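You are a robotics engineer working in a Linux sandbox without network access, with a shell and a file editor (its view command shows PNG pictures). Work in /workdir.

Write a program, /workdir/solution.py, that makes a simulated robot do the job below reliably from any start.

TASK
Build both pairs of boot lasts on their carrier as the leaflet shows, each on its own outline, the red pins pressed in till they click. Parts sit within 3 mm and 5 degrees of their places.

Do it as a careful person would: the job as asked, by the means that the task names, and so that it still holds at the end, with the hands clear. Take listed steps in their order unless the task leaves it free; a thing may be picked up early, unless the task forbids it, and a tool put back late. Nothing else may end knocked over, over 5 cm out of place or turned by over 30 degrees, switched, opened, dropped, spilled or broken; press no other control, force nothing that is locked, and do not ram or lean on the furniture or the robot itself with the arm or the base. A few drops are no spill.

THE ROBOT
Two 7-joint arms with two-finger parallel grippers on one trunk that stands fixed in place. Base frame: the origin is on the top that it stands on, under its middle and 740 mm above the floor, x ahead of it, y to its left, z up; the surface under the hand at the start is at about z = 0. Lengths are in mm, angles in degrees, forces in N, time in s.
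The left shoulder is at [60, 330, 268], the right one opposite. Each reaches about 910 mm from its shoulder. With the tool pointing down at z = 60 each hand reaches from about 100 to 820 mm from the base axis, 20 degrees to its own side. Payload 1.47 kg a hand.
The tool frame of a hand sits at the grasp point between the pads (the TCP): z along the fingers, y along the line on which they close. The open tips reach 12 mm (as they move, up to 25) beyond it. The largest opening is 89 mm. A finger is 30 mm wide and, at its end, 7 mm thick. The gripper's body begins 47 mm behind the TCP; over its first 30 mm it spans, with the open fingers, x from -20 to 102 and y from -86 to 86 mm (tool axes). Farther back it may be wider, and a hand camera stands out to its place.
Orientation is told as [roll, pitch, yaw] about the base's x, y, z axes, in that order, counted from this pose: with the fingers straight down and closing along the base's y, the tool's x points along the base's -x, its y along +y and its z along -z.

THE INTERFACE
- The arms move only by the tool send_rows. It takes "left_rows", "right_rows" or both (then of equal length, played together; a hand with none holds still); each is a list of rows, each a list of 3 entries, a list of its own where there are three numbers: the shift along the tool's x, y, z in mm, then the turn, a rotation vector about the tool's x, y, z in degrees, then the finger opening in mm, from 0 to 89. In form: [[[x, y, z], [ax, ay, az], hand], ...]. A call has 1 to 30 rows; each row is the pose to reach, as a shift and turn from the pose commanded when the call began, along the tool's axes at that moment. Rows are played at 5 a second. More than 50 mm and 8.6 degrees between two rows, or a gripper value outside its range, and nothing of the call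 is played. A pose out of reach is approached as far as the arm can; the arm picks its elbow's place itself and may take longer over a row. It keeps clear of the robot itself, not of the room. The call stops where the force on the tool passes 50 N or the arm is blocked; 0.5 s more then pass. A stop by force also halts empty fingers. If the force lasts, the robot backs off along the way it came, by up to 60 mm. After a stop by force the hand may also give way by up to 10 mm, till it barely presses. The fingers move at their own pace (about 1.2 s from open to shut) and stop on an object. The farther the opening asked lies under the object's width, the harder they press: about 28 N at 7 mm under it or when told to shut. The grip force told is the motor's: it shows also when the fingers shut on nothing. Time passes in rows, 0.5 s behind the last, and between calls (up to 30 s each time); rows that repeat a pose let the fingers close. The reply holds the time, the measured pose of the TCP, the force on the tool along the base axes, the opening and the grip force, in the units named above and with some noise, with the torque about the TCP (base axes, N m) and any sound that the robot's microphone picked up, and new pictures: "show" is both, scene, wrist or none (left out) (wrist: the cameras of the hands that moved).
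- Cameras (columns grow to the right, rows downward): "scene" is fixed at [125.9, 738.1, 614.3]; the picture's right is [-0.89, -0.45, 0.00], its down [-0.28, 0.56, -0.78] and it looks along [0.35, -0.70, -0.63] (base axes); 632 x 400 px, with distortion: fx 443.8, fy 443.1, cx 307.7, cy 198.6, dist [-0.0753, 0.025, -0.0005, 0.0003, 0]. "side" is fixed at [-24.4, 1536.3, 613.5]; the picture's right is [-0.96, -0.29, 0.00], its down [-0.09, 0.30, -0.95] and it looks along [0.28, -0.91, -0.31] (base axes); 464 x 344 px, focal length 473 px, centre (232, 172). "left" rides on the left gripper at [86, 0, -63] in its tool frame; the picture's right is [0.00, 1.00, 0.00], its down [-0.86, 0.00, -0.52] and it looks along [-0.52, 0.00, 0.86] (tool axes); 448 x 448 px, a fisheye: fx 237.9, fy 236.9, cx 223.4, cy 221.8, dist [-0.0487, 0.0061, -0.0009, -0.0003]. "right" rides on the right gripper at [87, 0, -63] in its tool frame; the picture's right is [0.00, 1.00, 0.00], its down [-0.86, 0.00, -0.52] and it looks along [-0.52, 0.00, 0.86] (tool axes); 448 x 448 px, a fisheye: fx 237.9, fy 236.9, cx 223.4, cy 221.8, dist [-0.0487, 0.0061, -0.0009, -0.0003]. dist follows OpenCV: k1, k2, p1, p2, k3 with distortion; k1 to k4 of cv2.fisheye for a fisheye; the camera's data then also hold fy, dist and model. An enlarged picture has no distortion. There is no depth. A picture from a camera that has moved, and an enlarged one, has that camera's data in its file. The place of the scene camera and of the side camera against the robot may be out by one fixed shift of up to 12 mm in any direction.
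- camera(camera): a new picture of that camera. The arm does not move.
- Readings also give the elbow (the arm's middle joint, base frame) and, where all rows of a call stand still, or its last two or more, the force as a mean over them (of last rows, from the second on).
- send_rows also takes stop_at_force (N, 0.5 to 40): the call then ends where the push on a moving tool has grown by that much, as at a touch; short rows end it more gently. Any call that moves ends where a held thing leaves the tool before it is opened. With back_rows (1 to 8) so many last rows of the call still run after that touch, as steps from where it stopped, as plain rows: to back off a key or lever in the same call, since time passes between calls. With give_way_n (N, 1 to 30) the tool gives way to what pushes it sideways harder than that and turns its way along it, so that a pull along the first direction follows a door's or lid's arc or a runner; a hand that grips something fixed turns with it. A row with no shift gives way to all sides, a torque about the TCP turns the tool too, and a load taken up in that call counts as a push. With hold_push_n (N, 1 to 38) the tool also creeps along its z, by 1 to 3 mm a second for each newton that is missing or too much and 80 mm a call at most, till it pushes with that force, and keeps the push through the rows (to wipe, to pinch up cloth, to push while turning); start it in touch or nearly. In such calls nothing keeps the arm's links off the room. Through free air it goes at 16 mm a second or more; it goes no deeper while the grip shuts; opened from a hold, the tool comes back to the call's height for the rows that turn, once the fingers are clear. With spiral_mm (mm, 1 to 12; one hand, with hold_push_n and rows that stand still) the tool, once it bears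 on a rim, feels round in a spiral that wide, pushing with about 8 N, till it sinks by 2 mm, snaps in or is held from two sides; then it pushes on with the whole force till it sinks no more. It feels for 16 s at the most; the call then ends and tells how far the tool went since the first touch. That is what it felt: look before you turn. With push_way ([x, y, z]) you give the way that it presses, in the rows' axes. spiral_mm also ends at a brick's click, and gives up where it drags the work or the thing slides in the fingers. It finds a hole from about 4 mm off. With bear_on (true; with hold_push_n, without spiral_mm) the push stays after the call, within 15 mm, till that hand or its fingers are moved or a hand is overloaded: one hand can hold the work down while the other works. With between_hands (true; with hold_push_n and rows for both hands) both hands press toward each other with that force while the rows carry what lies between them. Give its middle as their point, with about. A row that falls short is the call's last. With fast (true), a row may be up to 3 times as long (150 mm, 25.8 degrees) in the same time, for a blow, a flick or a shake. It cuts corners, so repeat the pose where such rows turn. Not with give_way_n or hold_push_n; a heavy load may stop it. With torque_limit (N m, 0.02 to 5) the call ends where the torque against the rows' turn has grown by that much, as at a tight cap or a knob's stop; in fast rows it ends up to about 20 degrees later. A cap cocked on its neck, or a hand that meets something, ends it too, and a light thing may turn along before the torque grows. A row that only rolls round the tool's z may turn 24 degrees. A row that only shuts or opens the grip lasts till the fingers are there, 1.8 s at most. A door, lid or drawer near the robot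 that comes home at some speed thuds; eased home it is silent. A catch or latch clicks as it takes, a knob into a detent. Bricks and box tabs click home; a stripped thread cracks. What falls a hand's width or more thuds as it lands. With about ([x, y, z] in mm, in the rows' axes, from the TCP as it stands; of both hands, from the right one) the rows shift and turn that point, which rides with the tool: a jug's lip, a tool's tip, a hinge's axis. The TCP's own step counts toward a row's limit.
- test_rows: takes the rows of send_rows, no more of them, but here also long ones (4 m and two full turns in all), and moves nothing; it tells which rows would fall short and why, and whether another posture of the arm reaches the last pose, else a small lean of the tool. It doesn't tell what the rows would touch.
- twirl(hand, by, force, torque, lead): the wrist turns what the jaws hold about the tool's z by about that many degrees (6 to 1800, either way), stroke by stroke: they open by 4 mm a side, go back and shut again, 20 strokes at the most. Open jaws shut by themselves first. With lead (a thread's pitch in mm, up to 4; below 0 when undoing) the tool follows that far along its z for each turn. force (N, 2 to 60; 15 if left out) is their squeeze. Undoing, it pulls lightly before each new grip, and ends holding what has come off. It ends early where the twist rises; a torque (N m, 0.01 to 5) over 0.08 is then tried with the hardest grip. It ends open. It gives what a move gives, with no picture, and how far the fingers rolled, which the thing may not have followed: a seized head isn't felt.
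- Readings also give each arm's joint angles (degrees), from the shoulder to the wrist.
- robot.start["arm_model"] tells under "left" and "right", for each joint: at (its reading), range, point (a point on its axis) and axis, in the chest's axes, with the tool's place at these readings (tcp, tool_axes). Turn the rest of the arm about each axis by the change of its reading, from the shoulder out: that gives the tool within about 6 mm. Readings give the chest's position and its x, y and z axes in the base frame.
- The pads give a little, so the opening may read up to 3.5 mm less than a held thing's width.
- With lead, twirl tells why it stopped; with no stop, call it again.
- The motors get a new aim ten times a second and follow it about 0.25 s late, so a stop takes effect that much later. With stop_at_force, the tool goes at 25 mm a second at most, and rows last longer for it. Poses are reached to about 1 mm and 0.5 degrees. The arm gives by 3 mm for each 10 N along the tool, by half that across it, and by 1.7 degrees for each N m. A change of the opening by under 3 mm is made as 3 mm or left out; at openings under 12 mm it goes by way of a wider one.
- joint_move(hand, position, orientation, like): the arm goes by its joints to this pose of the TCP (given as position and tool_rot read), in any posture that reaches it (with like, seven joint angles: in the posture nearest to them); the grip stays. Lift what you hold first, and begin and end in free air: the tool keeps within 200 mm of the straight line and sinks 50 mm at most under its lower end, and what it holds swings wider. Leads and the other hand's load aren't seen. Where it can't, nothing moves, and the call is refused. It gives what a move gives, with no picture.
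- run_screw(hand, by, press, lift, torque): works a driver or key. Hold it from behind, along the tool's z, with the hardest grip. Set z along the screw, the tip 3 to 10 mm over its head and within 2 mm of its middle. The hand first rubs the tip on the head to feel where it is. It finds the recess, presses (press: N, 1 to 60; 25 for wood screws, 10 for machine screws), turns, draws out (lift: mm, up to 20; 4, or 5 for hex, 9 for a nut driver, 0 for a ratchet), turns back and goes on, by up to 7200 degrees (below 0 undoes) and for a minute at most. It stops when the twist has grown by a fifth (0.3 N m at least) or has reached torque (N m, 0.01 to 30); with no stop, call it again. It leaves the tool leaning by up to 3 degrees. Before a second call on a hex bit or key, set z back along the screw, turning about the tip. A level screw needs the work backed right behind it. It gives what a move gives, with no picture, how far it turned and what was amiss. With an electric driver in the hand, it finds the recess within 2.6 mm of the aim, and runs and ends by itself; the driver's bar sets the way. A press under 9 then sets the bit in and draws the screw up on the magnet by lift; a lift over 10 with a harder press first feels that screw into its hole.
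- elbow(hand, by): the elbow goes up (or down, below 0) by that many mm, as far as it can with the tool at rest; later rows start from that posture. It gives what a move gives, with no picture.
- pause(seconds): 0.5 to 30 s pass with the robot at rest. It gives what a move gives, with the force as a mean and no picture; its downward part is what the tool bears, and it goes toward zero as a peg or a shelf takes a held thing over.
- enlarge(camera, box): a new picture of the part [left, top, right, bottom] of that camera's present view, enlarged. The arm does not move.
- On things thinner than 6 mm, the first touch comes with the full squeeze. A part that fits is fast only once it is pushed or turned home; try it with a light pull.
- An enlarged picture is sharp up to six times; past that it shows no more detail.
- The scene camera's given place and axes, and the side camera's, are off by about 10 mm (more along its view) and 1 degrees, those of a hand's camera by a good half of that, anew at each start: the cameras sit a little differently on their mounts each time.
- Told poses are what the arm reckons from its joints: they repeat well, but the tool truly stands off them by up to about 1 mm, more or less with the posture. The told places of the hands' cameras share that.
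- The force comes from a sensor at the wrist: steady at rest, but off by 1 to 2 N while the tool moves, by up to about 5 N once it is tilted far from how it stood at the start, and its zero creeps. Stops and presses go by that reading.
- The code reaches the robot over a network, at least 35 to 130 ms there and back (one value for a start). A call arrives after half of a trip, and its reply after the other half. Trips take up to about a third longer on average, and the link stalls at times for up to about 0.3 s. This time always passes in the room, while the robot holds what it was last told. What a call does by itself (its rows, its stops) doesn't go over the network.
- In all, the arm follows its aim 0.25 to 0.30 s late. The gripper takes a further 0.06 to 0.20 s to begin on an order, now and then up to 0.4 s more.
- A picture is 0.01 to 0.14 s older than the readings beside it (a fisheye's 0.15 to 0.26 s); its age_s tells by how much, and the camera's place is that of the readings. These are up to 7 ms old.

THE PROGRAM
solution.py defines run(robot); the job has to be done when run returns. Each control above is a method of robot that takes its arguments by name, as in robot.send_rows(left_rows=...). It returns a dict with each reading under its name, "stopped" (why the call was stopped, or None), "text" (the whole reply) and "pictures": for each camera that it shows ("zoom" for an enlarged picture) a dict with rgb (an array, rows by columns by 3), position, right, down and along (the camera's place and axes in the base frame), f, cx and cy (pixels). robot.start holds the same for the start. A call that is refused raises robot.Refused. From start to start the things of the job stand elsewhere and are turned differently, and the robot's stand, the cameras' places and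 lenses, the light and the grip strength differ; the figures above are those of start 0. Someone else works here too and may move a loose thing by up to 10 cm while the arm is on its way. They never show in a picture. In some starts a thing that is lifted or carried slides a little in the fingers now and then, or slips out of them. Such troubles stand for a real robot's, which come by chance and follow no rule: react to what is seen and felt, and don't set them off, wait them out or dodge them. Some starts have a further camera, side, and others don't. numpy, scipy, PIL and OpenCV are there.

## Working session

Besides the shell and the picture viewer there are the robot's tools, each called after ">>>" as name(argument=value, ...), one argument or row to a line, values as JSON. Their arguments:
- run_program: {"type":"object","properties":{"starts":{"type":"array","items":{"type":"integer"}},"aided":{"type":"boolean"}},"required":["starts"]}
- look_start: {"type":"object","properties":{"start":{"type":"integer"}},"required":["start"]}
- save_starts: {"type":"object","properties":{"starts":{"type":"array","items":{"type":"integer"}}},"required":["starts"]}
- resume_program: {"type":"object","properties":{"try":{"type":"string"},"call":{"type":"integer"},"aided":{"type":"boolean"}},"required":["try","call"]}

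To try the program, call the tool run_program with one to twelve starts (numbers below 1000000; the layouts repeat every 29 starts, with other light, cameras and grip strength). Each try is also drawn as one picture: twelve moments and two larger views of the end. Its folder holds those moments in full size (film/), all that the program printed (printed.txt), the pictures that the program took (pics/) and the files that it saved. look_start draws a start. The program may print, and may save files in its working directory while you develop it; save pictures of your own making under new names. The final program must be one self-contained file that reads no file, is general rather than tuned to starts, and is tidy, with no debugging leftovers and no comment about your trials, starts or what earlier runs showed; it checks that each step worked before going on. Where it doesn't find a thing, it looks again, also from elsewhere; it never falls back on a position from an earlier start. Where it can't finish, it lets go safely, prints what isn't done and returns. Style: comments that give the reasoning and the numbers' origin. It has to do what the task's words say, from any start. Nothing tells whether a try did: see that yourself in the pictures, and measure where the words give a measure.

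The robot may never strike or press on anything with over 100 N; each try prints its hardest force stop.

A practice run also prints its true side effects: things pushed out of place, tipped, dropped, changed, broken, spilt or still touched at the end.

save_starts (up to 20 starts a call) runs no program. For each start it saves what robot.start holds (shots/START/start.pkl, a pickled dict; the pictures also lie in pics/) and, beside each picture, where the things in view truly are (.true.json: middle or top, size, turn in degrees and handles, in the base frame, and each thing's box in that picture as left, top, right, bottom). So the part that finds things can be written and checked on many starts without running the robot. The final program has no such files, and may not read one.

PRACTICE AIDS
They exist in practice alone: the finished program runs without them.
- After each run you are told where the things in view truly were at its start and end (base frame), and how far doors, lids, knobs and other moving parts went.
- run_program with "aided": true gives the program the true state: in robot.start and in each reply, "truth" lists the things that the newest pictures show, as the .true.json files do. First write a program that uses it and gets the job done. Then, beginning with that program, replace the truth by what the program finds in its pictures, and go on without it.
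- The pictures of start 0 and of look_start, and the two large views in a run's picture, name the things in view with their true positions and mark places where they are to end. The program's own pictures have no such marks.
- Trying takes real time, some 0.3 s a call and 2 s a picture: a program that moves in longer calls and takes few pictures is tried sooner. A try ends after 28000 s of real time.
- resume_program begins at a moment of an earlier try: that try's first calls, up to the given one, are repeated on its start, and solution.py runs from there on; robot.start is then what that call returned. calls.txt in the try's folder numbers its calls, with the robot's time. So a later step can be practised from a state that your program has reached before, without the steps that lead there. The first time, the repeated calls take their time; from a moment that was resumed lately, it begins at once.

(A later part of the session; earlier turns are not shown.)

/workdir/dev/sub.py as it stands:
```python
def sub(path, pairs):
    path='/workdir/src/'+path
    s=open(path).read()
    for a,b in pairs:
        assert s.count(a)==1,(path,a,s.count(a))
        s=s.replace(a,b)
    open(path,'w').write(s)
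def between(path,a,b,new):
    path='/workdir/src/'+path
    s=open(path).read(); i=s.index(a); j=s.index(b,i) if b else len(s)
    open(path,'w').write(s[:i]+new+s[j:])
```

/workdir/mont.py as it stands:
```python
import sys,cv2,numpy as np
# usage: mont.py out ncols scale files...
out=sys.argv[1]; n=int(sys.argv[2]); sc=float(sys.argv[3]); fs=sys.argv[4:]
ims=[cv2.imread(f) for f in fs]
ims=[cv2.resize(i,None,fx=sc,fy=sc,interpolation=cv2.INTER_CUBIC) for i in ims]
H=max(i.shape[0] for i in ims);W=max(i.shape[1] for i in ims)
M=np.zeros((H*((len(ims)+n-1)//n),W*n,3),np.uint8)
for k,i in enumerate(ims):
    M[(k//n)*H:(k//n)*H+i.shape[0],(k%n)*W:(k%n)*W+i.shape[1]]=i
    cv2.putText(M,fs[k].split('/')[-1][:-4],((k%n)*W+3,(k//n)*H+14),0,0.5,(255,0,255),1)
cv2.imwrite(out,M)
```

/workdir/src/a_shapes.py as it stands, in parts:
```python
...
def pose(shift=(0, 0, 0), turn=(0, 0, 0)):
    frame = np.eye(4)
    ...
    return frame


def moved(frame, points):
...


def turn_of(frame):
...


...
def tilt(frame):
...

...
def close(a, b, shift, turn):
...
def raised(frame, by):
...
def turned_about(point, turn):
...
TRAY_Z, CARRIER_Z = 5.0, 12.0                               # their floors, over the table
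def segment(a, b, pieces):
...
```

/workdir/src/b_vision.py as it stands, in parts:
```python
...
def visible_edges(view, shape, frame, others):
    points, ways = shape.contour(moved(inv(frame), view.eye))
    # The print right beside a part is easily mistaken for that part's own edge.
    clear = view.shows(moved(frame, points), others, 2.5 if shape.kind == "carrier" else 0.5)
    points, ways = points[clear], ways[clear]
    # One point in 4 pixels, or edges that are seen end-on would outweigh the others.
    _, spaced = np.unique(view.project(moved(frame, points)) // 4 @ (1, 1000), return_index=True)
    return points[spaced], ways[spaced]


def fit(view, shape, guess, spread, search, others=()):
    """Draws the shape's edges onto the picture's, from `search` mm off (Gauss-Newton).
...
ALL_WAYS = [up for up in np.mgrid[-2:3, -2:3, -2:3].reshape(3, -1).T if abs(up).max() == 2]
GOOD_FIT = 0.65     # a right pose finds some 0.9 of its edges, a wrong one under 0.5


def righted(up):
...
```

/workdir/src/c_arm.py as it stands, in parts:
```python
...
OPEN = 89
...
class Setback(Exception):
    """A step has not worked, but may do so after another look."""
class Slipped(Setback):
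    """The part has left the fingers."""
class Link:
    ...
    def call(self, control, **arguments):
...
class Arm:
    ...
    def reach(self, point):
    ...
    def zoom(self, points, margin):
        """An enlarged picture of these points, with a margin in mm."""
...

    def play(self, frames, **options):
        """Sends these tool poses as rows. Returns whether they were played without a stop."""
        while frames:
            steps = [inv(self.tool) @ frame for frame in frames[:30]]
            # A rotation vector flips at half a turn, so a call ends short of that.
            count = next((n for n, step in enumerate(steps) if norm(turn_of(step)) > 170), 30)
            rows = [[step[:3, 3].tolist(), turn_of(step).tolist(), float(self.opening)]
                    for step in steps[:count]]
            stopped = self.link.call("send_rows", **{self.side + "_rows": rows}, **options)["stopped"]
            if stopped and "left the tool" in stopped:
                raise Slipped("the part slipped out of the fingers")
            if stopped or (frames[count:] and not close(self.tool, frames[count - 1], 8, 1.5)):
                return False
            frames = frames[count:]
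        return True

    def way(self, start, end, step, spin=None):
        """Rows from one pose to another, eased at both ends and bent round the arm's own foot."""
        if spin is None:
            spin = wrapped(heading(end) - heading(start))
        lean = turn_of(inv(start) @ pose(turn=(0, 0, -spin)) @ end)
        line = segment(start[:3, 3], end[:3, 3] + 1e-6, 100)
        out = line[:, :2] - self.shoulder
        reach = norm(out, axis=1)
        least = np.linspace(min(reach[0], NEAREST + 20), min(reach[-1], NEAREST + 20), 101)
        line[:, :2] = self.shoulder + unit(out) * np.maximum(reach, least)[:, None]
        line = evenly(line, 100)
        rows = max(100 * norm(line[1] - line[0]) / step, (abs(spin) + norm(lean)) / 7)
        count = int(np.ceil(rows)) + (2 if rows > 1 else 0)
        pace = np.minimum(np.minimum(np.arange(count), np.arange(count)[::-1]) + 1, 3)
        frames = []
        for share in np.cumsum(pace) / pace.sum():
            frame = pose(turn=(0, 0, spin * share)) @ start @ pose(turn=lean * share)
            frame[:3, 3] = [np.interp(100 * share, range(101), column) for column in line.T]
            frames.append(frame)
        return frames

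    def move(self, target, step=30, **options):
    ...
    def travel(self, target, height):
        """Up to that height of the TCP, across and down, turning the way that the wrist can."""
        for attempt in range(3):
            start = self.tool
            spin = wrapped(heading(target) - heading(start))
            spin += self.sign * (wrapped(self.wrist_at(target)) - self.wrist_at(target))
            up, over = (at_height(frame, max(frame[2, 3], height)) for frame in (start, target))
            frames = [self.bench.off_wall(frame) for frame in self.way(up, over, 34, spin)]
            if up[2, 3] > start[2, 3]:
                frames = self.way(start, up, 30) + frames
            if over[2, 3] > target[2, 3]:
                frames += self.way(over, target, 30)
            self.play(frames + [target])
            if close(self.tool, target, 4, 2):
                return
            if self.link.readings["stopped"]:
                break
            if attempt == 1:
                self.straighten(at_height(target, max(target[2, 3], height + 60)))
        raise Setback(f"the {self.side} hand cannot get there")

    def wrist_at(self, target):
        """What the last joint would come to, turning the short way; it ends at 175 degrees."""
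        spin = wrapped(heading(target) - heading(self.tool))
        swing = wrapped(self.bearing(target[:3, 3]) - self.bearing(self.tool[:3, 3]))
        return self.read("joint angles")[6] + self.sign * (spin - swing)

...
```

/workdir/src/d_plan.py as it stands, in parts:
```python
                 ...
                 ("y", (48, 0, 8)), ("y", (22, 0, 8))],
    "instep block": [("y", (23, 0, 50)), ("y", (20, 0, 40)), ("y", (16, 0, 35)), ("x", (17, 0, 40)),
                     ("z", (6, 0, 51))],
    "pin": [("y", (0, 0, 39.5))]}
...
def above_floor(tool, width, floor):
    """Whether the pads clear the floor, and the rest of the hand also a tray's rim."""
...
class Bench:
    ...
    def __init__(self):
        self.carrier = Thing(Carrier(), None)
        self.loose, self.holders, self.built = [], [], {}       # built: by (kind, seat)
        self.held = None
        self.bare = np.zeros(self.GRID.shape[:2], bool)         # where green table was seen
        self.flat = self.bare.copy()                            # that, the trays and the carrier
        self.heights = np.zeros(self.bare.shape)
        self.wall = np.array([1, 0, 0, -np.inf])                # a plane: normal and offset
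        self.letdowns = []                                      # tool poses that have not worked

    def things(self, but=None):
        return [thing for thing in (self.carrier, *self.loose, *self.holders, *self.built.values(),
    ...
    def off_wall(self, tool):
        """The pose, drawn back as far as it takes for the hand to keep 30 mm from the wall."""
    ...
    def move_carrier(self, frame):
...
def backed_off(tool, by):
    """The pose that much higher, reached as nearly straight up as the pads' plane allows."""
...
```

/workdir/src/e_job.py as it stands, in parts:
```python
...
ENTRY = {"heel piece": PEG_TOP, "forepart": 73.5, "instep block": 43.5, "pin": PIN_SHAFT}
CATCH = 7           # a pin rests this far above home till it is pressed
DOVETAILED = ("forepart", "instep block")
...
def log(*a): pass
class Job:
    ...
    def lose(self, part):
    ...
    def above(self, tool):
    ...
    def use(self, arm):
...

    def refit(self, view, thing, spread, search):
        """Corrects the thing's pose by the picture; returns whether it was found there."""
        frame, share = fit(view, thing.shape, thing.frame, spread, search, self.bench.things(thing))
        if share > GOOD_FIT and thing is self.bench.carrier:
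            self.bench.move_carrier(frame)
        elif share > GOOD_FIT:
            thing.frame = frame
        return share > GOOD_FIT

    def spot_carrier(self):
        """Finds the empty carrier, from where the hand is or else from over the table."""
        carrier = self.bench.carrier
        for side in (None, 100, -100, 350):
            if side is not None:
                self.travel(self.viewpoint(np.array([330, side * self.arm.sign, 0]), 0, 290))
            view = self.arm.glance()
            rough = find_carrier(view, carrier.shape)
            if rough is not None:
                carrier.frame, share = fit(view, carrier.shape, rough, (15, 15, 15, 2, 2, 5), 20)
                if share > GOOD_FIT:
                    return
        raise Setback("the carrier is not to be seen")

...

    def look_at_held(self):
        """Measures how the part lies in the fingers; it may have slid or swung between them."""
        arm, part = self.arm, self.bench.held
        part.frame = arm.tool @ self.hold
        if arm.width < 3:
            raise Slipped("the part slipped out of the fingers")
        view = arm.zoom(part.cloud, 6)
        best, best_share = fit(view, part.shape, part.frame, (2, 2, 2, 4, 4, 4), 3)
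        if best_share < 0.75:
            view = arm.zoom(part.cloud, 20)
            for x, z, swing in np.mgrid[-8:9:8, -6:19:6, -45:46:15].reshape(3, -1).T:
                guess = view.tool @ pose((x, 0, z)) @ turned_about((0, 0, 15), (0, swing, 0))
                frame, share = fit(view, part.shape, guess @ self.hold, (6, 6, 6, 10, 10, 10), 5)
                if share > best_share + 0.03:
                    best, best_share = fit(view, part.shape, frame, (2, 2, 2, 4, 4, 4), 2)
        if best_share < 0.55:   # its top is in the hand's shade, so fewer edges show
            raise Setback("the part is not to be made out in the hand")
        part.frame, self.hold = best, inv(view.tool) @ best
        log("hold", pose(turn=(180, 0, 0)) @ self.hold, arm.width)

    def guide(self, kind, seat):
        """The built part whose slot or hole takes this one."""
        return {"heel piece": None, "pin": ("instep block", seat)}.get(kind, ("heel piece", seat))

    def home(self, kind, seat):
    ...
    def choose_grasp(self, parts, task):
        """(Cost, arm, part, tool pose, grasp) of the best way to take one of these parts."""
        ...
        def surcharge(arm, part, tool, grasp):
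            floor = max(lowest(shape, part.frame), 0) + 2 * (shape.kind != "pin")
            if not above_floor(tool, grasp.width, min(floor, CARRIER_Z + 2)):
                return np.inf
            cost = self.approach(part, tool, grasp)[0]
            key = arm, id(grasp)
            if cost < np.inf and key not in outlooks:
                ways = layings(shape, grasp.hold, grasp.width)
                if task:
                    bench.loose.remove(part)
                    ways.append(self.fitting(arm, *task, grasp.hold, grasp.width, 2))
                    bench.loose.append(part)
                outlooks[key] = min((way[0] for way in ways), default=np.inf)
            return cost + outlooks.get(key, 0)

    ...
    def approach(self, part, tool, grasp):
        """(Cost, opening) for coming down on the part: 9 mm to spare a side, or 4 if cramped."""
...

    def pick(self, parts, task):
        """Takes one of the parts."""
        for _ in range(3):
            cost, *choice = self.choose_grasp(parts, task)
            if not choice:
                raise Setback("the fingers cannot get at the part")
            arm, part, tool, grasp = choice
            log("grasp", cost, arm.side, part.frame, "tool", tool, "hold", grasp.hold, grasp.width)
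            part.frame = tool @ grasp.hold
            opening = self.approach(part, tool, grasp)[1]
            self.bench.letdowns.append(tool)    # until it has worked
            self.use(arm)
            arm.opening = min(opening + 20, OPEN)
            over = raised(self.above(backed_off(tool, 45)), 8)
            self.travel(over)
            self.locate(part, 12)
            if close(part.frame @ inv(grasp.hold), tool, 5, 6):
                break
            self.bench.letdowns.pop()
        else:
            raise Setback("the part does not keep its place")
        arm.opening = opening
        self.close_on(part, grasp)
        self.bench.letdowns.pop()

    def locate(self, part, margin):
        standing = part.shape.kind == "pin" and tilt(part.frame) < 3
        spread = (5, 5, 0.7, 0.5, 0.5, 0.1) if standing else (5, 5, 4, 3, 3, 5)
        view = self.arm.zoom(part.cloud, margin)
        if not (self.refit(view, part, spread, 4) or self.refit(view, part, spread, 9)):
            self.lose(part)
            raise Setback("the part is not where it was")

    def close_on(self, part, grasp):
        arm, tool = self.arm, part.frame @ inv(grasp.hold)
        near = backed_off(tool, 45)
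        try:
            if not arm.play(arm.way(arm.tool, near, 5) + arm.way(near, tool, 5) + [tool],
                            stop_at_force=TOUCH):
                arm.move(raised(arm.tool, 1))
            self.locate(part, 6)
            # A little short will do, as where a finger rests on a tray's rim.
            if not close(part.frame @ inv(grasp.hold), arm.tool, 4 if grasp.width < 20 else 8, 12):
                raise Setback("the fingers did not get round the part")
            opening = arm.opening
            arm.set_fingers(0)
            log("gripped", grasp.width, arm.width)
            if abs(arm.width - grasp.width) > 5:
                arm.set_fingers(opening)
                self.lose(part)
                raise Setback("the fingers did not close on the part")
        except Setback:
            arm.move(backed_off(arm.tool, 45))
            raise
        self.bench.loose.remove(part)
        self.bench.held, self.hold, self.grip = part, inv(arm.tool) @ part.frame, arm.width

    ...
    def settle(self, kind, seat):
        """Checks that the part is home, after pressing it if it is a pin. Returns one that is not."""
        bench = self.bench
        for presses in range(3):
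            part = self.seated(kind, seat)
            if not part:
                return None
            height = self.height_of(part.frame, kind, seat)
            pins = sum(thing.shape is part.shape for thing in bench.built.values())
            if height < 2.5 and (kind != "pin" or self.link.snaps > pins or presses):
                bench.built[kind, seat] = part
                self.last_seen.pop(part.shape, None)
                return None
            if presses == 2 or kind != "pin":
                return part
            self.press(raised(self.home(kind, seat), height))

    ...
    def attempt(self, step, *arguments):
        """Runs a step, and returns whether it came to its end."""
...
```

```bash
cd /workdir && awk '$1>=126 && $1<=152' runs/031_start35/log.txt | grep -v " J " | cut -c1-220; ls runs/031_start35/o1[3-5]*
```

```text
128  228.1    fit blue heel piece 0.95 [-0.6 -0.5  0.1]r[-0.2 -0.1 -0.1]
130  233.9    fit blue heel piece 0.64 [ 0.1 -0.3  0.2]r[ 0.  -0.2 -0. ]
131  235.8 SETBACK build the part is not where it was
131  235.8 ===== ('heel piece', 3) blue heel piece 2
135  241.2    fit carrier 1.00 [-0.8  1.9  0.3]r[-0.  -0.   0.5]
136  241.2 spot blue 0 [469.4 184.4  35. ] ('blue heel piece', 0.9090909090909091) [496.5 184.4   5.1]r[ 0.1 -0.1  1.1]
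136  241.2 grasp 51.40 left [496.5 184.4   5.1]r[ 0.1 -0.1  1.1] tool [466.5 184.5  43. ]r[-179.9   -7.4  -88.9] hold [ -4.2 -30.   37.7]r[-172.5    0.   -90. ] 59.99
138  246.6    fit blue heel piece 0.98 [-0.1  0.4 -0.3]r[-0.1 -0.1  0.1]
140  252.4    fit blue heel piece 0.60 [-0.1  0.1 -0.4]r[0.9 0.2 0.2]
141  254.5 SETBACK build the part is not where it was
141  254.5 ===== ('heel piece', 3) blue heel piece 3
145  261.7    fit carrier 1.00 [0.2 0.8 0.1]r[0.  0.  0.1]
146  261.7 spot blue 0 [469.8 184.2  35. ] ('blue heel piece', 0.9023569023569024) [496.7 184.4   5.2]r[ 0.1 -0.2  1.2]
146  261.7 grasp 51.40 left [496.7 184.4   5.2]r[ 0.1 -0.2  1.2] tool [466.6 184.5  43. ]r[179.8   7.4  91.2] hold [ 4.2 30.  37.7]r[-172.5    0.    90. ] 59.99
148  267.6    fit blue heel piece 0.97 [-0.6  0.4 -0.3]r[ 0.   0.3 -0.2]
150  273.4    fit blue heel piece 0.53 [ 0.2  0.3 -0. ]r[0.2 0.3 0.1]
151  275.2 SETBACK build the part is not where it was
151  275.2 ===== ('heel piece', 3) blue heel piece 4
runs/031_start35/o130_76_heel_0.64.jpg
runs/031_start35/o135_77_carr_1.00.jpg
runs/031_start35/o136_78_rec.jpg
runs/031_start35/o138_79_heel_0.98.jpg
runs/031_start35/o140_80_heel_0.60.jpg
runs/031_start35/o145_81_carr_1.00.jpg
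runs/031_start35/o146_82_rec.jpg
runs/031_start35/o148_83_heel_0.97.jpg
runs/031_start35/o150_84_heel_0.53.jpg
runs/031_start35/o155_85_carr_1.00.jpg
runs/031_start35/o156_86_rec.jpg
runs/031_start35/o159_87_heel_0.98.jpg
```

```bash
cd /workdir && python3 mont.py /tmp/m.png 3 0.7 runs/031_start35/o128* runs/031_start35/o130* runs/031_start35/o150* ; awk '$1>=287 && $1<=292' runs/031_start36/log.txt | grep -v " J \|SETB\|====" | cut -c1-220; ls runs/031_start36/o29*; grep -h " grasp " runs/031_start35/log.txt | head -5 | cut -c1-220
```

```text
287  552.4    STOP stopped in row 8 (right hand): the held thing left the tool; the commanded pose is now the
291  557.0    fit carrier 1.00 [-1.4 -1.7  0.5]r[-0.   0.   0.2]
292  557.0 spot blue 0 [481.3  89.4  35. ] ('blue instep block', 1.0) [456.5  93.4 -24.8]r[ 0.2 -0.  -5.5]
runs/031_start36/o291_143_carr_1.00.jpg
runs/031_start36/o292_144_rec.jpg
 59   87.2 grasp 50.28 left [496.8 290.1   5.4]r[ 0.1 -0.1  3.3] tool [476.8 288.9  43.4]r[-179.9   -0.1    3.3] hold [20. -0. 38.]r[-180.    0.    0.] 38.93
 81  135.3 grasp 50.36 right [ 480.1 -279.6    5.2]r[-0.1 -0.  -2.9] tool [ 460.1 -278.5   43.2]r[179.9  -0.   -2.9] hold [20. -0. 38.]r[-180.    0.    0.] 38.93
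103  178.5 grasp 50.19 right [ 478.4 -385.2    4.2]r[-0.  -0.1 -4. ] tool [ 458.3 -383.8   42.2]r[180.   -0.1  -4. ] hold [20. -0. 38.]r[-180.    0.    0.] 41.68
123  216.3 grasp 50.61 left [497.  185.1   4.7]r[ 0.3 -0.1  1.1] tool [476.9 184.5  42.7]r[-179.7   -0.1    1.1] hold [20. -0. 38.]r[-180.    0.    0.] 41.68
136  241.2 grasp 51.40 left [496.5 184.4   5.1]r[ 0.1 -0.1  1.1] tool [466.5 184.5  43. ]r[-179.9   -7.4  -88.9] hold [ -4.2 -30.   37.7]r[-172.5    0.   -90. ] 59.99
```

View /tmp/m.png

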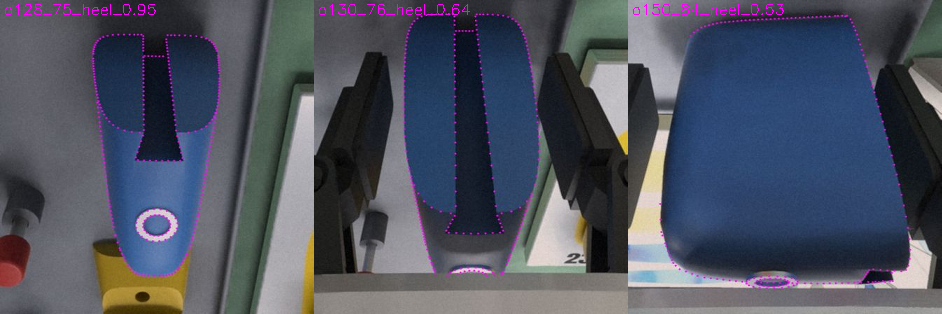

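```bash
cd /workdir && python3 - <<'E'
import cv2,numpy as np,glob
ims=[]
for f in ['runs/031_start35/o130*','runs/031_start35/o150*','runs/031_start35/o140*','runs/031_start42/o138*','runs/031_start42/o328*','runs/031_start42/o149*']:
    g=glob.glob(f)
    if not g: continue
    im=cv2.imread(g[0]); h,s,v=cv2.split(cv2.cvtColor(cv2.GaussianBlur(im,(0,0),.8),cv2.COLOR_BGR2HSV).astype(np.int32))
    m=(abs(h-108)<=10)&(s>80)&(v>30)&(s*v>4800); m2=(abs(h-108)<=14)&(s>55)&(s*v>2000)
    o=im//2; o[m2]+=np.uint8([0,100,0]); o[m]+=np.uint8([0,0,100]); ims.append(cv2.resize(np.vstack([im,o]),(300,600)))
cv2.imwrite('/tmp/a.png',np.hstack(ims))
E
python3 mont.py /tmp/m.png 2 1 runs/031_start36/o29[12]*; grep -h -B1 " hold \[" runs/031*/log.txt runs/01[89]*/log.txt | grep " fit " | awk '{k=$4" "$5; for(i=5;i<9;i++) if($i ~ /^[01]\.[0-9][0-9]$/){print k,$i; break}}' | sort | awk '{a[$1" "$2]=a[$1" "$2]" "$3; n[$1" "$2]++} END{for(k in a) print k,n[k],substr(a[k],1,60)}'
```

```text
yellow heel 78  0.71 0.72 0.73 0.73 0.73 0.73 0.74 0.75 0.75 0.75 0.75 0.75
yellow instep 42  0.81 0.81 0.85 0.85 0.86 0.86 0.87 0.87 0.87 0.87 0.88 0.88
blue instep 39  0.75 0.76 0.76 0.76 0.76 0.77 0.77 0.77 0.78 0.79 0.79 0.79
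yellow left 49  0.82 0.84 0.85 0.85 0.85 0.85 0.86 0.86 0.86 0.86 0.87 0.87
blue heel 75  0.65 0.65 0.66 0.66 0.67 0.67 0.68 0.68 0.68 0.68 0.68 0.68
red pin 109  0.84 0.88 0.88 0.89 0.89 0.90 0.90 0.90 0.90 0.90 0.90 0.91
yellow right 39  0.85 0.86 0.86 0.86 0.86 0.87 0.88 0.89 0.90 0.90 0.91 0.91
blue right 33  0.75 0.80 0.80 0.81 0.82 0.82 0.83 0.83 0.84 0.84 0.85 0.85
blue left 41  0.67 0.72 0.74 0.76 0.77 0.78 0.80 0.80 0.80 0.80 0.81 0.81
```

View /tmp/a.png

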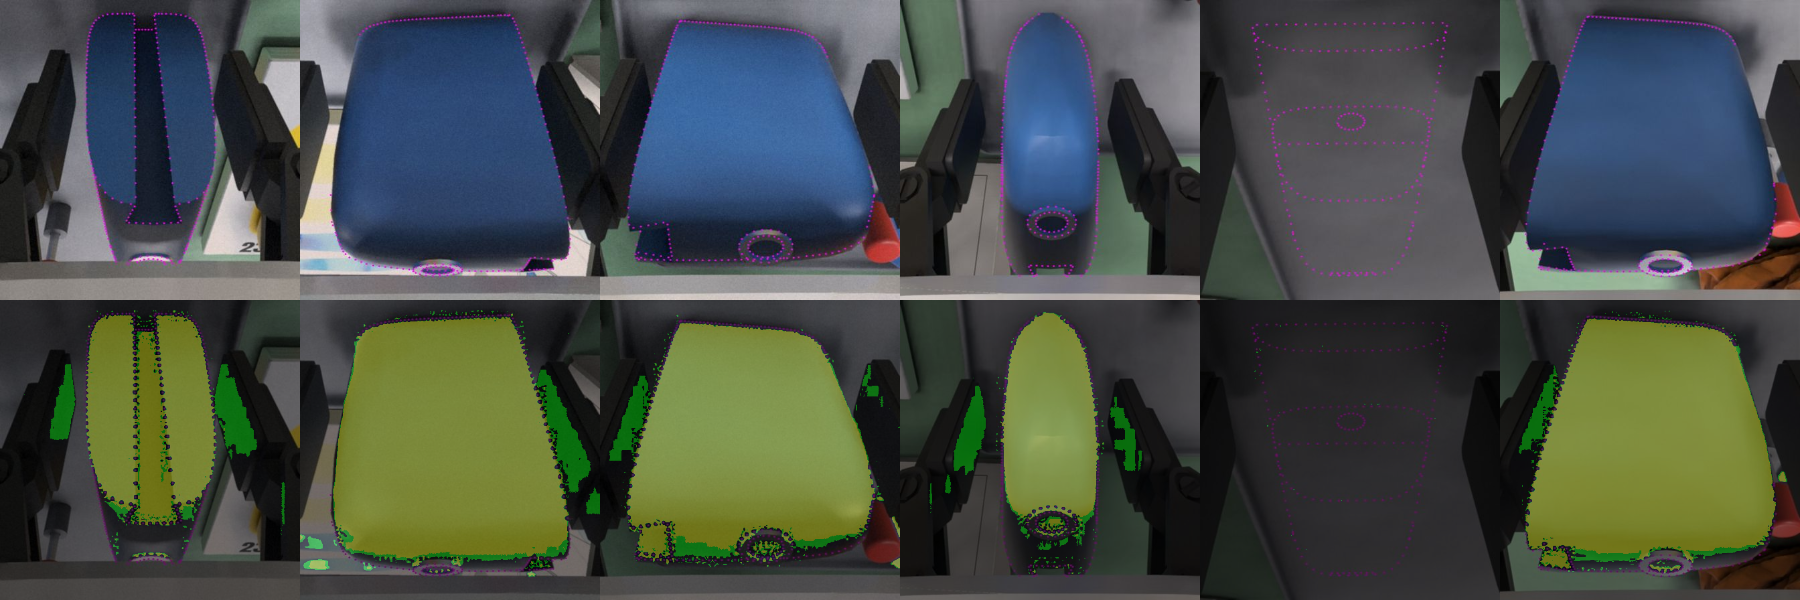

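View /tmp/m.png

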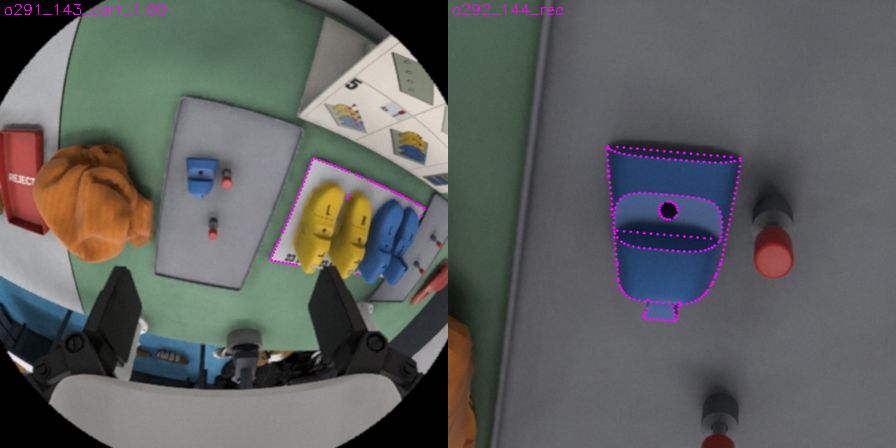

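```bash
cd /workdir && awk '$1>=310 && $1<=385' runs/031_start30/log.txt | grep " in \| hold \|STOP\|instep\|sunk" | cut -c1-130; grep -c "left the tool" runs/01[5-9]*/log.txt runs/031*/log.txt | tr '\n' ' '; grep -h -A1 "left the tool" runs/01[5-9]*/log.txt runs/031*/log.txt | cut -c1-120 | grep -v "^--" | sed 's/the held thing.*//; s/J [a-z]* \[[^]]*\]//' | paste - - 
```

```text
314  609.1 hold [-11.3   0.9 -61.4]r[1.  0.2 0.8] 14.00
315  609.1    fit yellow instep block 0.98 [-1.3 -0.2 -0.2]r[ 0.1  0.1 -0.1]
317  611.4 hold [-11.5   0.9 -61.7]r[ 1.  -0.1  1.4] 14.00
319  616.5 hold [-14.3   0.7 -59.9]r[0.9 6.7 2. ] 14.00
319  616.5 in [-2.5 -0.3 26.2]r[-0.   6.7  1.7] [-0.4 -0.1 -0.2]
322  621.2 hold [-11.3   0.8 -61.3]r[0.8 0.2 2.5] 14.00
323  621.2    fit yellow instep block 0.96 [ 0.6 -0.5 -0.1]r[-0.2 -0.2  0. ]
325  623.3 hold [-11.4   0.8 -61.6]r[ 0.9 -0.   3.1] 14.00
327  628.7 hold [-14.3   0.6 -60.1]r[0.9 6.4 3.7] 14.00
327  628.7 in [-2.6 -0.3 25.9]r[0.  6.2 1.6] [-0.6  0.1 -0.2]
330  633.3 hold [-11.3   0.7 -61.5]r[ 0.7 -0.1  4.3] 14.00
331  633.3    fit yellow instep block 0.98 [ 0.2 -0.   0.1]r[ 0.1 -0.1 -0. ]
333  634.8 hold [-11.4   0.7 -61.6]r[ 0.8 -0.1  4.9] 14.00
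334  639.0    STOP stopped in row 17 (left hand): the force on the tool changed by as much as was asked; the 
335  639.0 hold [-10.9   0.7 -61.5]r[ 0.7 -0.6  5.5] 14.00
335  639.0 in [ 1.6  0.1 31.4]r[-0.2 -0.4  2.2] [-0.8  0.3  0.4]
338  643.1 hold [-11.3   0.7 -61.5]r[0.7 0.  6.1] 14.00
339  643.1    fit yellow instep block 0.99 [-0.3  0.5  0. ]r[ 0.2  0.2 -0.2]
341  645.2 hold [-11.3   0.7 -61.5]r[0.7 0.  6.7] 14.00
343  650.4 hold [-13.9   0.5 -60.2]r[1.1 5.6 7.4] 14.00
343  650.4 in [-3.5  0.2 26. ]r[0.6 5.4 2.1] [-0.1  0.2 -0.1]
346  655.1 hold [-11.2   0.6 -61.4]r[ 0.5 -0.1  7.9] 14.00
347  655.1    fit yellow instep block 0.97 [-0.8 -0.2 -0.2]r[0.  0.  0.2]
349  656.6 hold [-11.2   0.7 -61.5]r[ 0.7 -0.   8.5] 14.00
351  661.8 hold [-14.    0.4 -60.2]r[1.2 5.8 9.2] 14.00
351  661.8 in [-3.   0.9 26. ]r[0.3 5.9 1.5] [-0.3  0.3 -0.2]
354  666.6 hold [-11.1   0.5 -61.3]r[0.5 0.2 9.7] 14.00
355  666.6    fit yellow instep block 0.98 [-0.1  0.4  0.1]r[ 0.  -0.   0.1]
357  668.8 hold [-11.2   0.6 -61.4]r[ 0.6 -0.  10.3] 14.00
358  673.1    STOP stopped in row 18 (left hand): the force on the tool changed by as much as was asked; the 
359  673.1 hold [-10.6   0.5 -61.6]r[ 0.3 -1.4 10.9] 14.00
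359  673.1 in [ 0.9 -1.9 30.8]r[-0.4 -1.2  1.5] [-0.3  0.2 -0.2]
362  685.7    STOP stopped in row 30 (left hand): the force on the tool changed by as much as was asked; the 
371  697.2 grasp 50.36 left [312.5 261.1   5. ]r[0. 0. 0.] tool [320.5 261.1  65. ]r[180.   0.   0.] hold [-8. -0. 60.]r[-180.    
378  713.2 hold [ -7.2   0.4 -60.2]r[ 0.2 -0.   0.6] 14.00
379  713.2    fit yellow instep block 0.97 [1.8 0.4 0.5]r[ 0.2 -0.  -0.4]
381  715.3 hold [ -7.2   0.4 -60.3]r[ 0.4 -0.2  1.2] 14.00
383  720.5 hold [ -7.8   0.4 -60. ]r[0.3 1.1 1.8] 14.00
383  720.5 in [-0.6 -0.6 24.6]r[0.1 1.5 2.2] [-0.1  0.3 -0.3]
384  723.3    STOP stopped in row 11 (left hand): the force on the tool changed by as much as was asked; the 
384  723.3 sunk [ 0.2 -0.2 12.8]r[-0.4 -0.1  2.1] [0.4 0.4 0.3]
385  725.9    STOP stopped in row 10 (left hand): the force on the tool changed by as much as was asked; the 
385  725.9 sunk [ 1.5 -0.5 12.4]r[ 0.  -0.1  2.2] [-0.7  0.1  0. ]
runs/015_start0/log.txt:0 runs/015_start3/log.txt:3 runs/018_start0/log.txt:2 runs/018_start5/log.txt:0 runs/019_start1/log.txt:1 runs/019_start13/log.txt:0 runs/019_start2/log.txt:0 runs/019_start24/log.txt:0 runs/019_start6/log.txt:0 runs/019_start7/log.txt:0 runs/031_start30/log.txt:0 runs/031_start35/log.txt:0 runs/031_start36/log.txt:1 runs/031_start42/log.txt:0 143  233.6    STOP stopped in row 6 (left hand): 	143  233.6     [230.1, -236.9, 128.2] [-0.7, 0.0, 174.2]
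191  333.5    STOP stopped in row 8 (right hand): 	191  333.5     [230.4, -325.1, 133.9] [-0.3, -18.1, 171.6]
292  527.1    STOP stopped in row 6 (left hand): 	292  527.1     [438.5, 318.3, 126.2] [-0.2, -0.1, 173.0]
207  393.6    STOP stopped in row 5 (left hand): 	207  393.6     [332.8, 289.5, 116.6] [0.1, -0.3, 169.5]
218  411.4    STOP stopped in row 5 (left hand): 	218  411.4     [331.3, 291.0, 117.1] [0.8, -0.6, 167.9]
189  350.9    STOP stopped in row 7 (right hand): 	189  350.9     [318.9, -369.6, 133.5] [-0.1, -3.2, -170.2]
287  552.4    STOP stopped in row 8 (right hand): 	287  552.4     [440.1, 98.4, 129.1] [-0.2, 0.1, 166.7]
```

```bash
cd /workdir && for r in 30 42; do grep " sunk \|seated\|=====.* 1$\|pressed" runs/031_start$r/log.txt | awk '/=====/{printf "\n%s %s %s %s:",$4,$5,$6,$7; next} /pressed/{printf " P%s",$4; next} {$1="";$2=""; sub(/\] \[.*/,"]"); printf "%s",$0}' | sed 's/\[ /[/g; s/  */ /g' | cut -c1-420; done
```

```text
('heel piece', 0) yellow: sunk [-0.4 0.2 -0.1]r[-0.2 0. 0.3] seated 0.99 [-0.6 0.3 0. ]r[0. -0.1 0.5] 0
('heel piece', 1) yellow: sunk [0.3 0.2 0.3]r[0.1 -0.2 -0.2] seated 0.94 [0.4 0.6 0. ]r[-0. -0.2 -0.1] 0
('heel piece', 2) blue: sunk [0.2 0.4 -0.1]r[0. -0.2 -0.2] seated 0.93 [-0. -0.2 -0.5]r[-0.1 -0.2 -0.3] 0
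('heel piece', 3) blue: sunk [0.1 -0.1 0. ]r[-0. 0.1 -0. ] seated 0.98 [-0.4 0.1 0.1]r[0. -0.1 0.1] 0
('forepart', 0) yellow left: sunk [-0.2 0.3 0.2]r[0. -0.1 0.1] seated 0.97 [-0.1 0.4 0.1]r[0.5 -0.5 -0.1] 0
('forepart', 1) yellow right: sunk [-1.3 -0.2 -0.2]r[-0.1 -0.2 -0.1] seated 0.98 [0.3 -0.1 0.3]r[-0.4 -0.3 0.6] 0
('forepart', 2) blue left: sunk [-0.7 0.3 0.1]r[-0. -0.1 -0.2] seated 0.94 [-0.6 -0.7 0.5]r[0.2 0.6 0. ] 0
('forepart', 3) blue right: sunk [-0.1 0. 0.1]r[0. -0.1 0.2] seated 0.97 [0. -1. 0.1]r[-1.2 -0. -0.2] 0
('instep block', 0) yellow: sunk [-0.5 0.1 0.4]r[-0.1 -0. 0.3] seated 0.96 [0.1 0.2 0.7]r[-0.2 0.2 0.2] 0
('instep block', 1) yellow: sunk [-0.2 0.8 0.6]r[0. -0. 0.1] seated 0.96 [-0.6 -0.7 0.4]r[0.1 0.1 -0.5] 0
('instep block', 2) blue: sunk [0. -0.3 0.6]r[-0.1 -0. -0.1] seated 0.95 [-0.1 0.1 0.3]r[0.5 0.3 -0.3] 0
('instep block', 3) blue: sunk [-0.1 -0.6 0.4]r[-0.2 -0.2 -0.1] seated 0.99 [-0.9 0.2 0.6]r[0.2 0.5 0.1] 0
('pin', 0) red pin: sunk [0.2 -0.2 12.8]r[-0.4 -0.1 2.1] sunk [1.5 -0.5 12.4]r[0. -0.1 2.2] sunk [-0.3 0.4 9.2]r[0. -0.4 2.3] seated 1.00 [-1.2 0.1 7.7]r[-0.3 0.8 0.1] 0 P8 P14 P20 P25 seated 0.99 [0.4 -0.1 1.7]r[-0.5 -1.4 0. ] 1
('pin', 1) red pin: sunk [-0.2 1.1 10.8]r[0.2 -0.1 1.9] seated 1.00 [0.1 0.6 11.7]r[0.4 0.8 0.1] 1 P8 P14 P20 P25 P30 seated 0.97 [1.1 1. 2. ]r[0.8 -1.1 0. ] 2
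('pin', 2) red pin: sunk [1.2 0.6 9.7]r[0.1 -0.4 2. ] seated 1.00 [-0.6 -0. 10.3]r[0. 0.8 0. ] 2 P8 P14 P20 P25 seated 0.99 [-0.1 0.1 1.7]r[0.7 -0.4 0. ] 3
('pin', 3) red pin: sunk [0.5 0.4 10.7]r[-0.2 -0.1 2.1] seated 1.00 [-0.1 0.3 13.1]r[-0.1 0.4 0.1] 3 P8 P14 P20 P25 P30 seated 0.97 [0.7 -0. 1.2]r[0.2 -2.3 0.1] 4

('heel piece', 0) yellow: sunk [0.9 0.3 0.1]r[-0.1 -0.1 0.4] seated 0.97 [-0.1 0.4 -0.4]r[-0.1 -0.1 0.4] 0
('heel piece', 1) yellow: sunk [0.8 0.2 0.2]r[0.1 -0. 0. ] seated 0.98 [-0. 0. -0.4]r[-0.1 -0.1 0. ] 0
('heel piece', 2) blue: sunk [-0.3 -0.3 0.2]r[-0.1 -0.3 -0. ] seated 0.91 [-0.5 0.2 0.2]r[0. -0.2 0.1] 0
('heel piece', 3) blue: sunk [0. -0.1 -0.1]r[0.1 -0. 0.1] seated 0.97 [-0.2 -0.4 -0.3]r[0.1 -0.4 0.1] 0
('forepart', 0) yellow left: sunk [-0.5 0.5 -0. ]r[-0.2 0.1 -0. ] seated 0.96 [0.3 -0.2 -0.6]r[0.6 -0.5 -0.3] 0
('forepart', 1) yellow right: sunk [-0.8 -0.4 0.2]r[0. 0.2 -0.4] seated 0.96 [0.1 -1.1 -0.3]r[-0.9 -0.4 0.4] 0
('forepart', 2) blue left: sunk [-0.4 -0.1 -0.4]r[-0.1 -0.2 0.3] seated 0.95 [-0.5 0.1 2.4]r[-0.1 3.2 0.1] 0
('forepart', 3) blue right: sunk [-0.2 -0.6 -0.2]r[-0.1 0.1 -0. ] seated 0.95 [-0.3 0.4 -0. ]r[-0.1 0.3 -0.1] 0
('instep block', 0) yellow: sunk [-0.3 0.6 0.5]r[0.2 0.2 0.1] seated 0.95 [0.1 0.6 0.5]r[0.3 0.2 -0.5] 0
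('instep block', 1) yellow: sunk [0.1 0.3 -0.1]r[-0.1 -0.4 0.3] seated 0.94 [0.1 0.2 0. ]r[0.2 0.1 -0.2] 0
('instep block', 2) blue: sunk [0.4 0.9 0. ]r[0.3 -0.1 -0.4] seated 0.98 [-0.2 -0.1 -0.5]r[0.1 0.2 -0.1] 0
('instep block', 3) blue: sunk [-0.2 0.2 0.2]r[0.1 -0.2 -0.1] seated 0.93 [-0.8 -0.1 0. ]r[0. 0.6 0.1] 0
('pin', 0) red pin: sunk [0.1 0.3 9.4]r[0.2 -0.1 1.9] seated 1.00 [-0.2 0.4 10.2]r[0.1 0.7 0. ] 0 P8 P14 P20 P25 seated 0.99 [0.1 -0.3 1.3]r[0.8 -0.6 0. ] 1
('pin', 1) red pin: sunk [0.1 0.7 9.5]r[0.3 0.1 1.7] seated 1.00 [-0.4 0.6 10.5]r[0.3 1.7 0.1] 1 P8 P14 P20 P25 seated 1.00 [0.3 -0.1 1.2]r[0.3 -1.3 0. ] 2
('pin', 2) red pin: sunk [0.7 0.5 9.9]r[0.1 -0.2 1.9] seated 1.00 [0.3 0.2 10.9]r[0. 0.7 0. ] 2 P8 P14 P20 P25 seated 1.00 [0.6 0.2 0.1]r[0.5 -1.2 0.1] 3
('pin', 3) red pin: sunk [0.8 -0.4 9.6]r[-0.4 -0.1 1.5] seated 1.00 [0.1 0. 10.1]r[-0.1 1.2 0. ] 3 P8 P14 P20 P25 seated 0.97 [-0.2 0.1 0.9]r[0.1 -0. 0. ] 4
```

```bash
cd /workdir && awk '$1>=270 && $1<=280 || $1>=310' runs/031_start35/log.txt | cut -c1-230; ls runs/031_start35/o3[12]*; ls runs/031_start35/film
```

```text
270  524.9    fit blue left forepart 0.70 [ 0.1 -0.1  0.1]r[0.  0.1 0.1]
271  524.9    fit blue left forepart 0.14 [1.7 1.4 2.1]r[-2.1 -3.3 -2.6]
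271  524.9    fit blue left forepart 0.30 [11.8 -0.2 -9.5]r[ -0.9 -16.7   0. ]
271  524.9    fit blue left forepart 0.66 [ 12.2  -0.2 -12.6]r[ -0.9 -13.5  -0.1]
271  524.9    fit blue left forepart 0.74 [ 7.7 -0.  -2.3]r[ 0.2 -0.  -0. ]
271  524.9 hold [-25.9  -0.8 -39. ]r[ -0.2 -16.2   0.7] 55.20
271  524.9 in [-0.6 -0.8 65.8]r[-0.2  0.  -0.2] [ 1.  -0.3 -0.3]
272  533.4    STOP stopped in row 30 (right hand): the force on the tool changed by as much as was asked; the
272  533.4 sunk [-0.4  0.4 -0.2]r[ 0.  -0.2 -0.1] [ 0.5 -0.4  0.8]
277  540.7    fit blue left forepart 0.98 [-0.2 -0.   2.8]r[ 0.1  3.1 -0.2]
277  540.7 seated 0.99 [-0.1  0.2  2.9]r[ 0.5  3.1 -0.2] 0
277  540.7 ===== ('forepart', 3) blue right forepart 1
277  540.7 grasp 50.93 right [ 56.  141.9  -0.2]r[  0.    0.3 102.5] tool [ 48.4 175.2  29.6]r[-180.     0.3  102.5] hold [-34.    0.2  30. ]r[-180.    0.    0.] 54.96
278  545.0    J right [45.0, 7.5, 40.3, 125.8, -6.6, 49.2, 4.5] [104.6, 131.0, 137.5] [0.1, -0.5, -95.1]
278  545.0    TEXT right hand out of reach, approached as far as the arm can: row 14 (row 14: the arm would meet the other arm; short by 16.0 mm and 4.0 degrees)
279  545.9    TEXT right hand out of reach, approached as far as the arm can: row 1 (row 1: the arm would meet the other arm; short by 8.0 mm and 2.0 degrees)
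280  546.7    TEXT right hand out of reach, approached as far as the arm can: row 1 (row 1: the arm would meet the other arm; short by 7.0 mm and 0.0 degrees)
280  546.7 SETBACK build the robot refused: it found no way there; nothing moved
280  546.7 ===== ('forepart', 3) blue right forepart 2
280  546.7 grasp 51.93 right [ 56.  141.9  -0.2]r[  0.    0.3 102.5] tool [ 48.4 175.2  29.6]r[180.   -0.3 -77.5] hold [34.  -0.2 30. ]r[180.   0. 180.] 54.96
310  593.1    TEXT right hand out of reach, approached as far as the arm can: row 1 (row 1: the arm would meet the other arm; short by 5.0 mm and 0.0 degrees)
310  593.1 SETBACK build the robot refused: it found no way there; nothing moved
310  593.1 ===== ('forepart', 3) blue right forepart 12
310  593.1 grasp 59.45 right [ 56.  141.9  -0.2]r[  0.    0.3 102.5] tool [ 49.9 168.9  34.9]r[180.   29.7 -77.5] hold [41.4 -0.1 16.8]r[180. -30. 180.] 53.34
311  596.1    J right [49.3, 6.5, 38.0, 122.8, -5.1, 51.9, 47.8] [89.2, 142.8, 159.2] [-0.2, 0.3, -137.5]
311  596.1    TEXT right hand out of reach, approached as far as the arm can: row 2 (row 2: the arm would meet the other arm; short by 2.0 mm and 6.0 degrees)
312  597.1    J right [49.3, 6.5, 38.0, 122.8, -5.1, 51.9, 47.8] [89.2, 142.8, 159.3] [-0.2, 0.3, -137.5]
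312  597.1    TEXT right hand out of reach, approached as far as the arm can: row 2 (row 2: the arm would meet the other arm; short by 2.0 mm and 6.0 degrees)
313  598.0    TEXT right hand out of reach, approached as far as the arm can: row 1 (row 1: the arm would meet the other arm; short by 5.0 mm and 0.0 degrees)
318  605.0    fit blue right forepart 0.98 [1.2 2.4 0.6]r[ 0.1  0.  -0.2]
319  609.7    STOP stopped in row 16 (right hand): the arm was blocked (arm near the robot's body); the comma
321  610.8    fit blue right forepart 0.92 [ 0.2 -0.4 -0.3]r[ 0.   0.1 -0.1]
322  612.5 SETBACK build the fingers did not get round the part
323  619.2    J right [53.0, -38.1, -72.7, 108.0, -36.0, 86.1, -12.5] [400.7, -630.0, 300.2] [-0.1, 0.0, 179.9]
runs/031_start35/o318_138_fore_0.98.jpg
runs/031_start35/o321_139_fore_0.92.jpg
00_0s.png
01_29s.png
02_57s.png
03_90s.png
04_116s.png
05_152s.png
06_195s.png
07_247s.png
08_305s.png
09_409s.png
10_508s.png
11_620s.png
```

```bash
cd /workdir && nproc; python3 - <<'E'
import sys; sys.path.insert(0,'dev')
from sub import *
sub('b_vision.py',[
("""    points, ways = points[clear], ways[clear]
    # One point""","""    # Within 25 mm of the palm there is too little light for a part to show its colour.
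    clear &= moved(inv(view.tool) @ frame, points)[:, 2] > -22
    points, ways = points[clear], ways[clear]
    # One point"""),
("""GOOD_FIT = 0.65     # a right pose finds some 0.9 of its edges, a wrong one under 0.5
""","""GOOD_FIT = 0.65     # a right pose finds some 0.9 of its edges, a wrong one under 0.5
SHADED_FIT = 0.5    # between the fingers, fewer of them show
"""),
])
sub('c_arm.py',[
("""            frames = [self.bench.off_wall(frame) for frame in self.way(up, over, 34, spin)]
            if up[2, 3] > start[2, 3]:
                frames = self.way(start, up, 30) + frames
            if over[2, 3] > target[2, 3]:
                frames += self.way(over, target, 30)
            self.play(frames + [target])
""","""            stops, frames = (start, up, self.gate(up), self.gate(over), over, target), []
            for leg, (here, there) in enumerate(zip(stops, stops[1:])):
                if leg == 2:
                    frames += map(self.bench.off_wall, self.way(here, there, 34, spin))
                elif not close(here, there, 0.01, 1):
                    frames += self.way(here, there, 30)
            self.play(frames + [target])
"""),
("""    def wrist_at(self, target):
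""",'''    def gate(self, tool):
        """The nearest pose toward the table's middle at which the hand can turn round.

        It sweeps 140 mm, and the robot keeps that well clear of its trunk and its other arm.
        """
        for place in segment(tool[:2, 3], (350, 0), 30):
            if norm(place) > 200 and norm(place - self.shoulder * (1, -1)) > 260:
                return pose(np.r_[place - tool[:2, 3], 0]) @ tool

    def reaches(self, frames):
        """Whether the arm could go straight on through these poses."""
        reply = self.link.call("test_rows", **self.rows(frames))
        return "fall short" not in reply["text"]

    def wrist_at(self, target):
'''),
])
between('c_arm.py','    def play(self','    def way(self','''    def rows(self, frames):
        steps = [inv(self.tool) @ frame for frame in frames]
        return {f"{self.side}_rows": [
            [step[:3, 3].tolist(), turn_of(step).tolist(), float(self.opening)] for step in steps]}

    def play(self, frames, **options):
        """Goes through these tool poses. Returns whether it did so without a stop."""
        while frames:
            # A rotation vector flips at half a turn, so a call ends short of that.
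            count = next((n for n, frame in enumerate(frames[:30])
                          if not close(self.tool, frame, np.inf, 170)), 30)
            stopped = self.link.call("send_rows", **self.rows(frames[:count]), **options)["stopped"]
            if stopped and "left the tool" in stopped:
                raise Slipped("the part slipped out of the fingers")
            if stopped or (frames[count:] and not close(self.tool, frames[count - 1], 8, 1.5)):
                return False
            frames = frames[count:]
        return True

''')
sub('d_plan.py',[
("""("y", (16, 0, 35)), ("x", (17, 0, 40)),
                     ("z", (6, 0, 51))],""","""("y", (16, 0, 35)), ("x", (17, 0, 40)),
                     ("z", (6, 0, 51)), ("x", (17, 0, 43))],"""),
("""        self.letdowns = []                                      # tool poses that have not worked
""","""        self.letdowns = []                                      # tool poses that have not worked
        self.unreachable = []                                   # (arm, tool pose)
"""),
])
between('e_job.py','    def pick(self','    def close_on','''    def pick(self, parts, task):
        """Takes one of the parts, choosing anew if it has moved or the arm does not reach."""
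        bench = self.bench
        for _ in range(12):
            cost, *choice = self.choose_grasp(parts, task)
            if not choice:
                break
            arm, part, tool, grasp = choice
            log("grasp", cost, arm.side, part.frame, "tool", tool, "hold", grasp.hold, grasp.width)
            part.frame = tool @ grasp.hold
            opening = self.approach(part, tool, grasp)[1]
            self.use(arm)
            arm.opening = min(opening + 20, OPEN)
            if not self.attempt(self.hover, tool):
                bench.unreachable.append((arm, tool))
                continue
            self.locate(part, 12, GOOD_FIT)
            if close(part.frame @ inv(grasp.hold), tool, 5, 6):
                arm.opening = opening
                bench.letdowns.append(tool)     # until it has worked
                self.close_on(part, grasp)
                bench.letdowns.pop()
                return
        raise Setback("the fingers cannot get at the part")

    def hover(self, tool):
        """Goes to stand over that pose, if the arm can get down to it."""
        near = backed_off(tool, 45)
        over = raised(self.above(near), 8)
        self.travel(self.arm.gate(over))
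        if not self.arm.reaches([over, near, tool]):
            raise Setback("the part is out of reach")
        if not close(self.arm.tool, over, 4, 2):
            self.arm.move(over)

    def locate(self, part, margin, least):
        """Measures a loose part's pose anew, from close by."""
        standing = part.shape.kind == "pin" and tilt(part.frame) < 3
        spread = (5, 5, 0.7, 0.5, 0.5, 0.1) if standing else (5, 5, 4, 3, 3, 5)
        view = self.arm.zoom(part.cloud, margin)
        if not any(self.refit(view, part, spread, search, share)
                   for search, share in ((4, GOOD_FIT), (9, GOOD_FIT), (4, least))):
            self.lose(part)
            raise Setback("the part is not where it was")

''')
between('e_job.py','    def refit(self','    def spot_carrier','''    def refit(self, view, thing, spread, search, least=GOOD_FIT):
        """Corrects the thing's pose by the picture; returns whether it was found there."""
        frame, share = fit(view, thing.shape, thing.frame, spread, search, self.bench.things(thing))
        if share > least and thing is self.bench.carrier:
            self.bench.move_carrier(frame)
        elif share > least:
            thing.frame = frame
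        return share > least

''')
between('e_job.py','    def look_at_held(self','    def guide(self','''    def look_at_held(self):
        """Measures how the part lies in the fingers; it may have slid or swung between them."""
        arm, part = self.arm, self.bench.held
        part.frame = arm.tool @ self.hold
        if arm.width < 3:
            raise Slipped("the part slipped out of the fingers")
        others = [thing for thing in self.bench.built.values()
                  if norm(thing.centre - part.centre) < thing.shape.radius + part.shape.radius]
        view = arm.zoom(part.cloud, 6)
        best, best_share = fit(view, part.shape, part.frame, (2, 2, 2, 4, 4, 4), 3, others)
        if best_share < 0.75:
            view = arm.zoom(part.cloud, 20)
            for x, z, swing in product((-8, 0, 8), range(-6, 19, 6), range(-45, 46, 15)):
                slip = pose((x, 0, z)) @ turned_about((0, 0, 15), (0, swing, 0))
                frame, share = fit(view, part.shape, view.tool @ slip @ self.hold,
                                   (6, 6, 6, 10, 10, 10), 5, others)
                if share > best_share + 0.03:
                    best, best_share = fit(view, part.shape, frame, (2, 2, 2, 4, 4, 4), 2, others)
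        if best_share < SHADED_FIT:
            raise Setback("the part is not to be made out in the hand")
        part.frame, self.hold = best, inv(view.tool) @ best
        log("hold", pose(turn=(180, 0, 0)) @ self.hold, arm.width, best_share)

''')
sub('e_job.py',[
("            self.locate(part, 6)\n","            self.locate(part, 6, SHADED_FIT)\n"),
("CATCH = 7           # a pin rests this far above home till it is pressed","CATCH = 7           # a pin rests this far above home, or up to 4 more, till it is pressed"),
("""            if height < 2.5 and (kind != "pin" or self.link.snaps > pins or presses):
""","""            clicked = height < CATCH / 2 and (self.link.snaps > pins or presses)
            if clicked if kind == "pin" else height < 2.5:
"""),
("""            if not above_floor(tool, grasp.width, min(floor, CARRIER_Z + 2)):
""","""            if (not above_floor(tool, grasp.width, min(floor, CARRIER_Z + 2))
                    or any(arm is other and close(tool, tried, 25, 12)
                           for other, tried in bench.unreachable)):
"""),
])
E
./mk.sh; cat dev/t6.py
```

```text
2
from lib import *
for sh in SH['yellow'][:3]+SH['blue'][:3]+SH['red']:
    G=grasps_on(sh)
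    for up in RESTS[sh.kind]:
        f=righted(up)@pose(-sh.centre); f=raised(f,5-lowest(sh,f))
        best=(np.inf,)
        for fr in alike(sh,f):
          for g in G:
            t=fr@inv(g.hold)
            if lean(t)<STEEPEST and abs(t[2,1])<.7 and above_floor(t,g.width,5+2*(sh.kind!='pin')):
                c=g.cost+lean_cost(t)+4*t[2,1]**2
                if c>best[0]: continue
                w=[(a,lean(b),(b@g.hold)[2,:3]) for a,b in layings(sh,g.hold,g.width)]
                if lean(inv(g.hold))<46: w.append((lean_cost(inv(g.hold)),lean(inv(g.hold)),'direct'))
                for a,l,u in w:
                    if c+a<best[0]: best=(round(c+a,1),round(lean(t)),round(l),u,round(g.width))
        print(sh.name,up,best)
```

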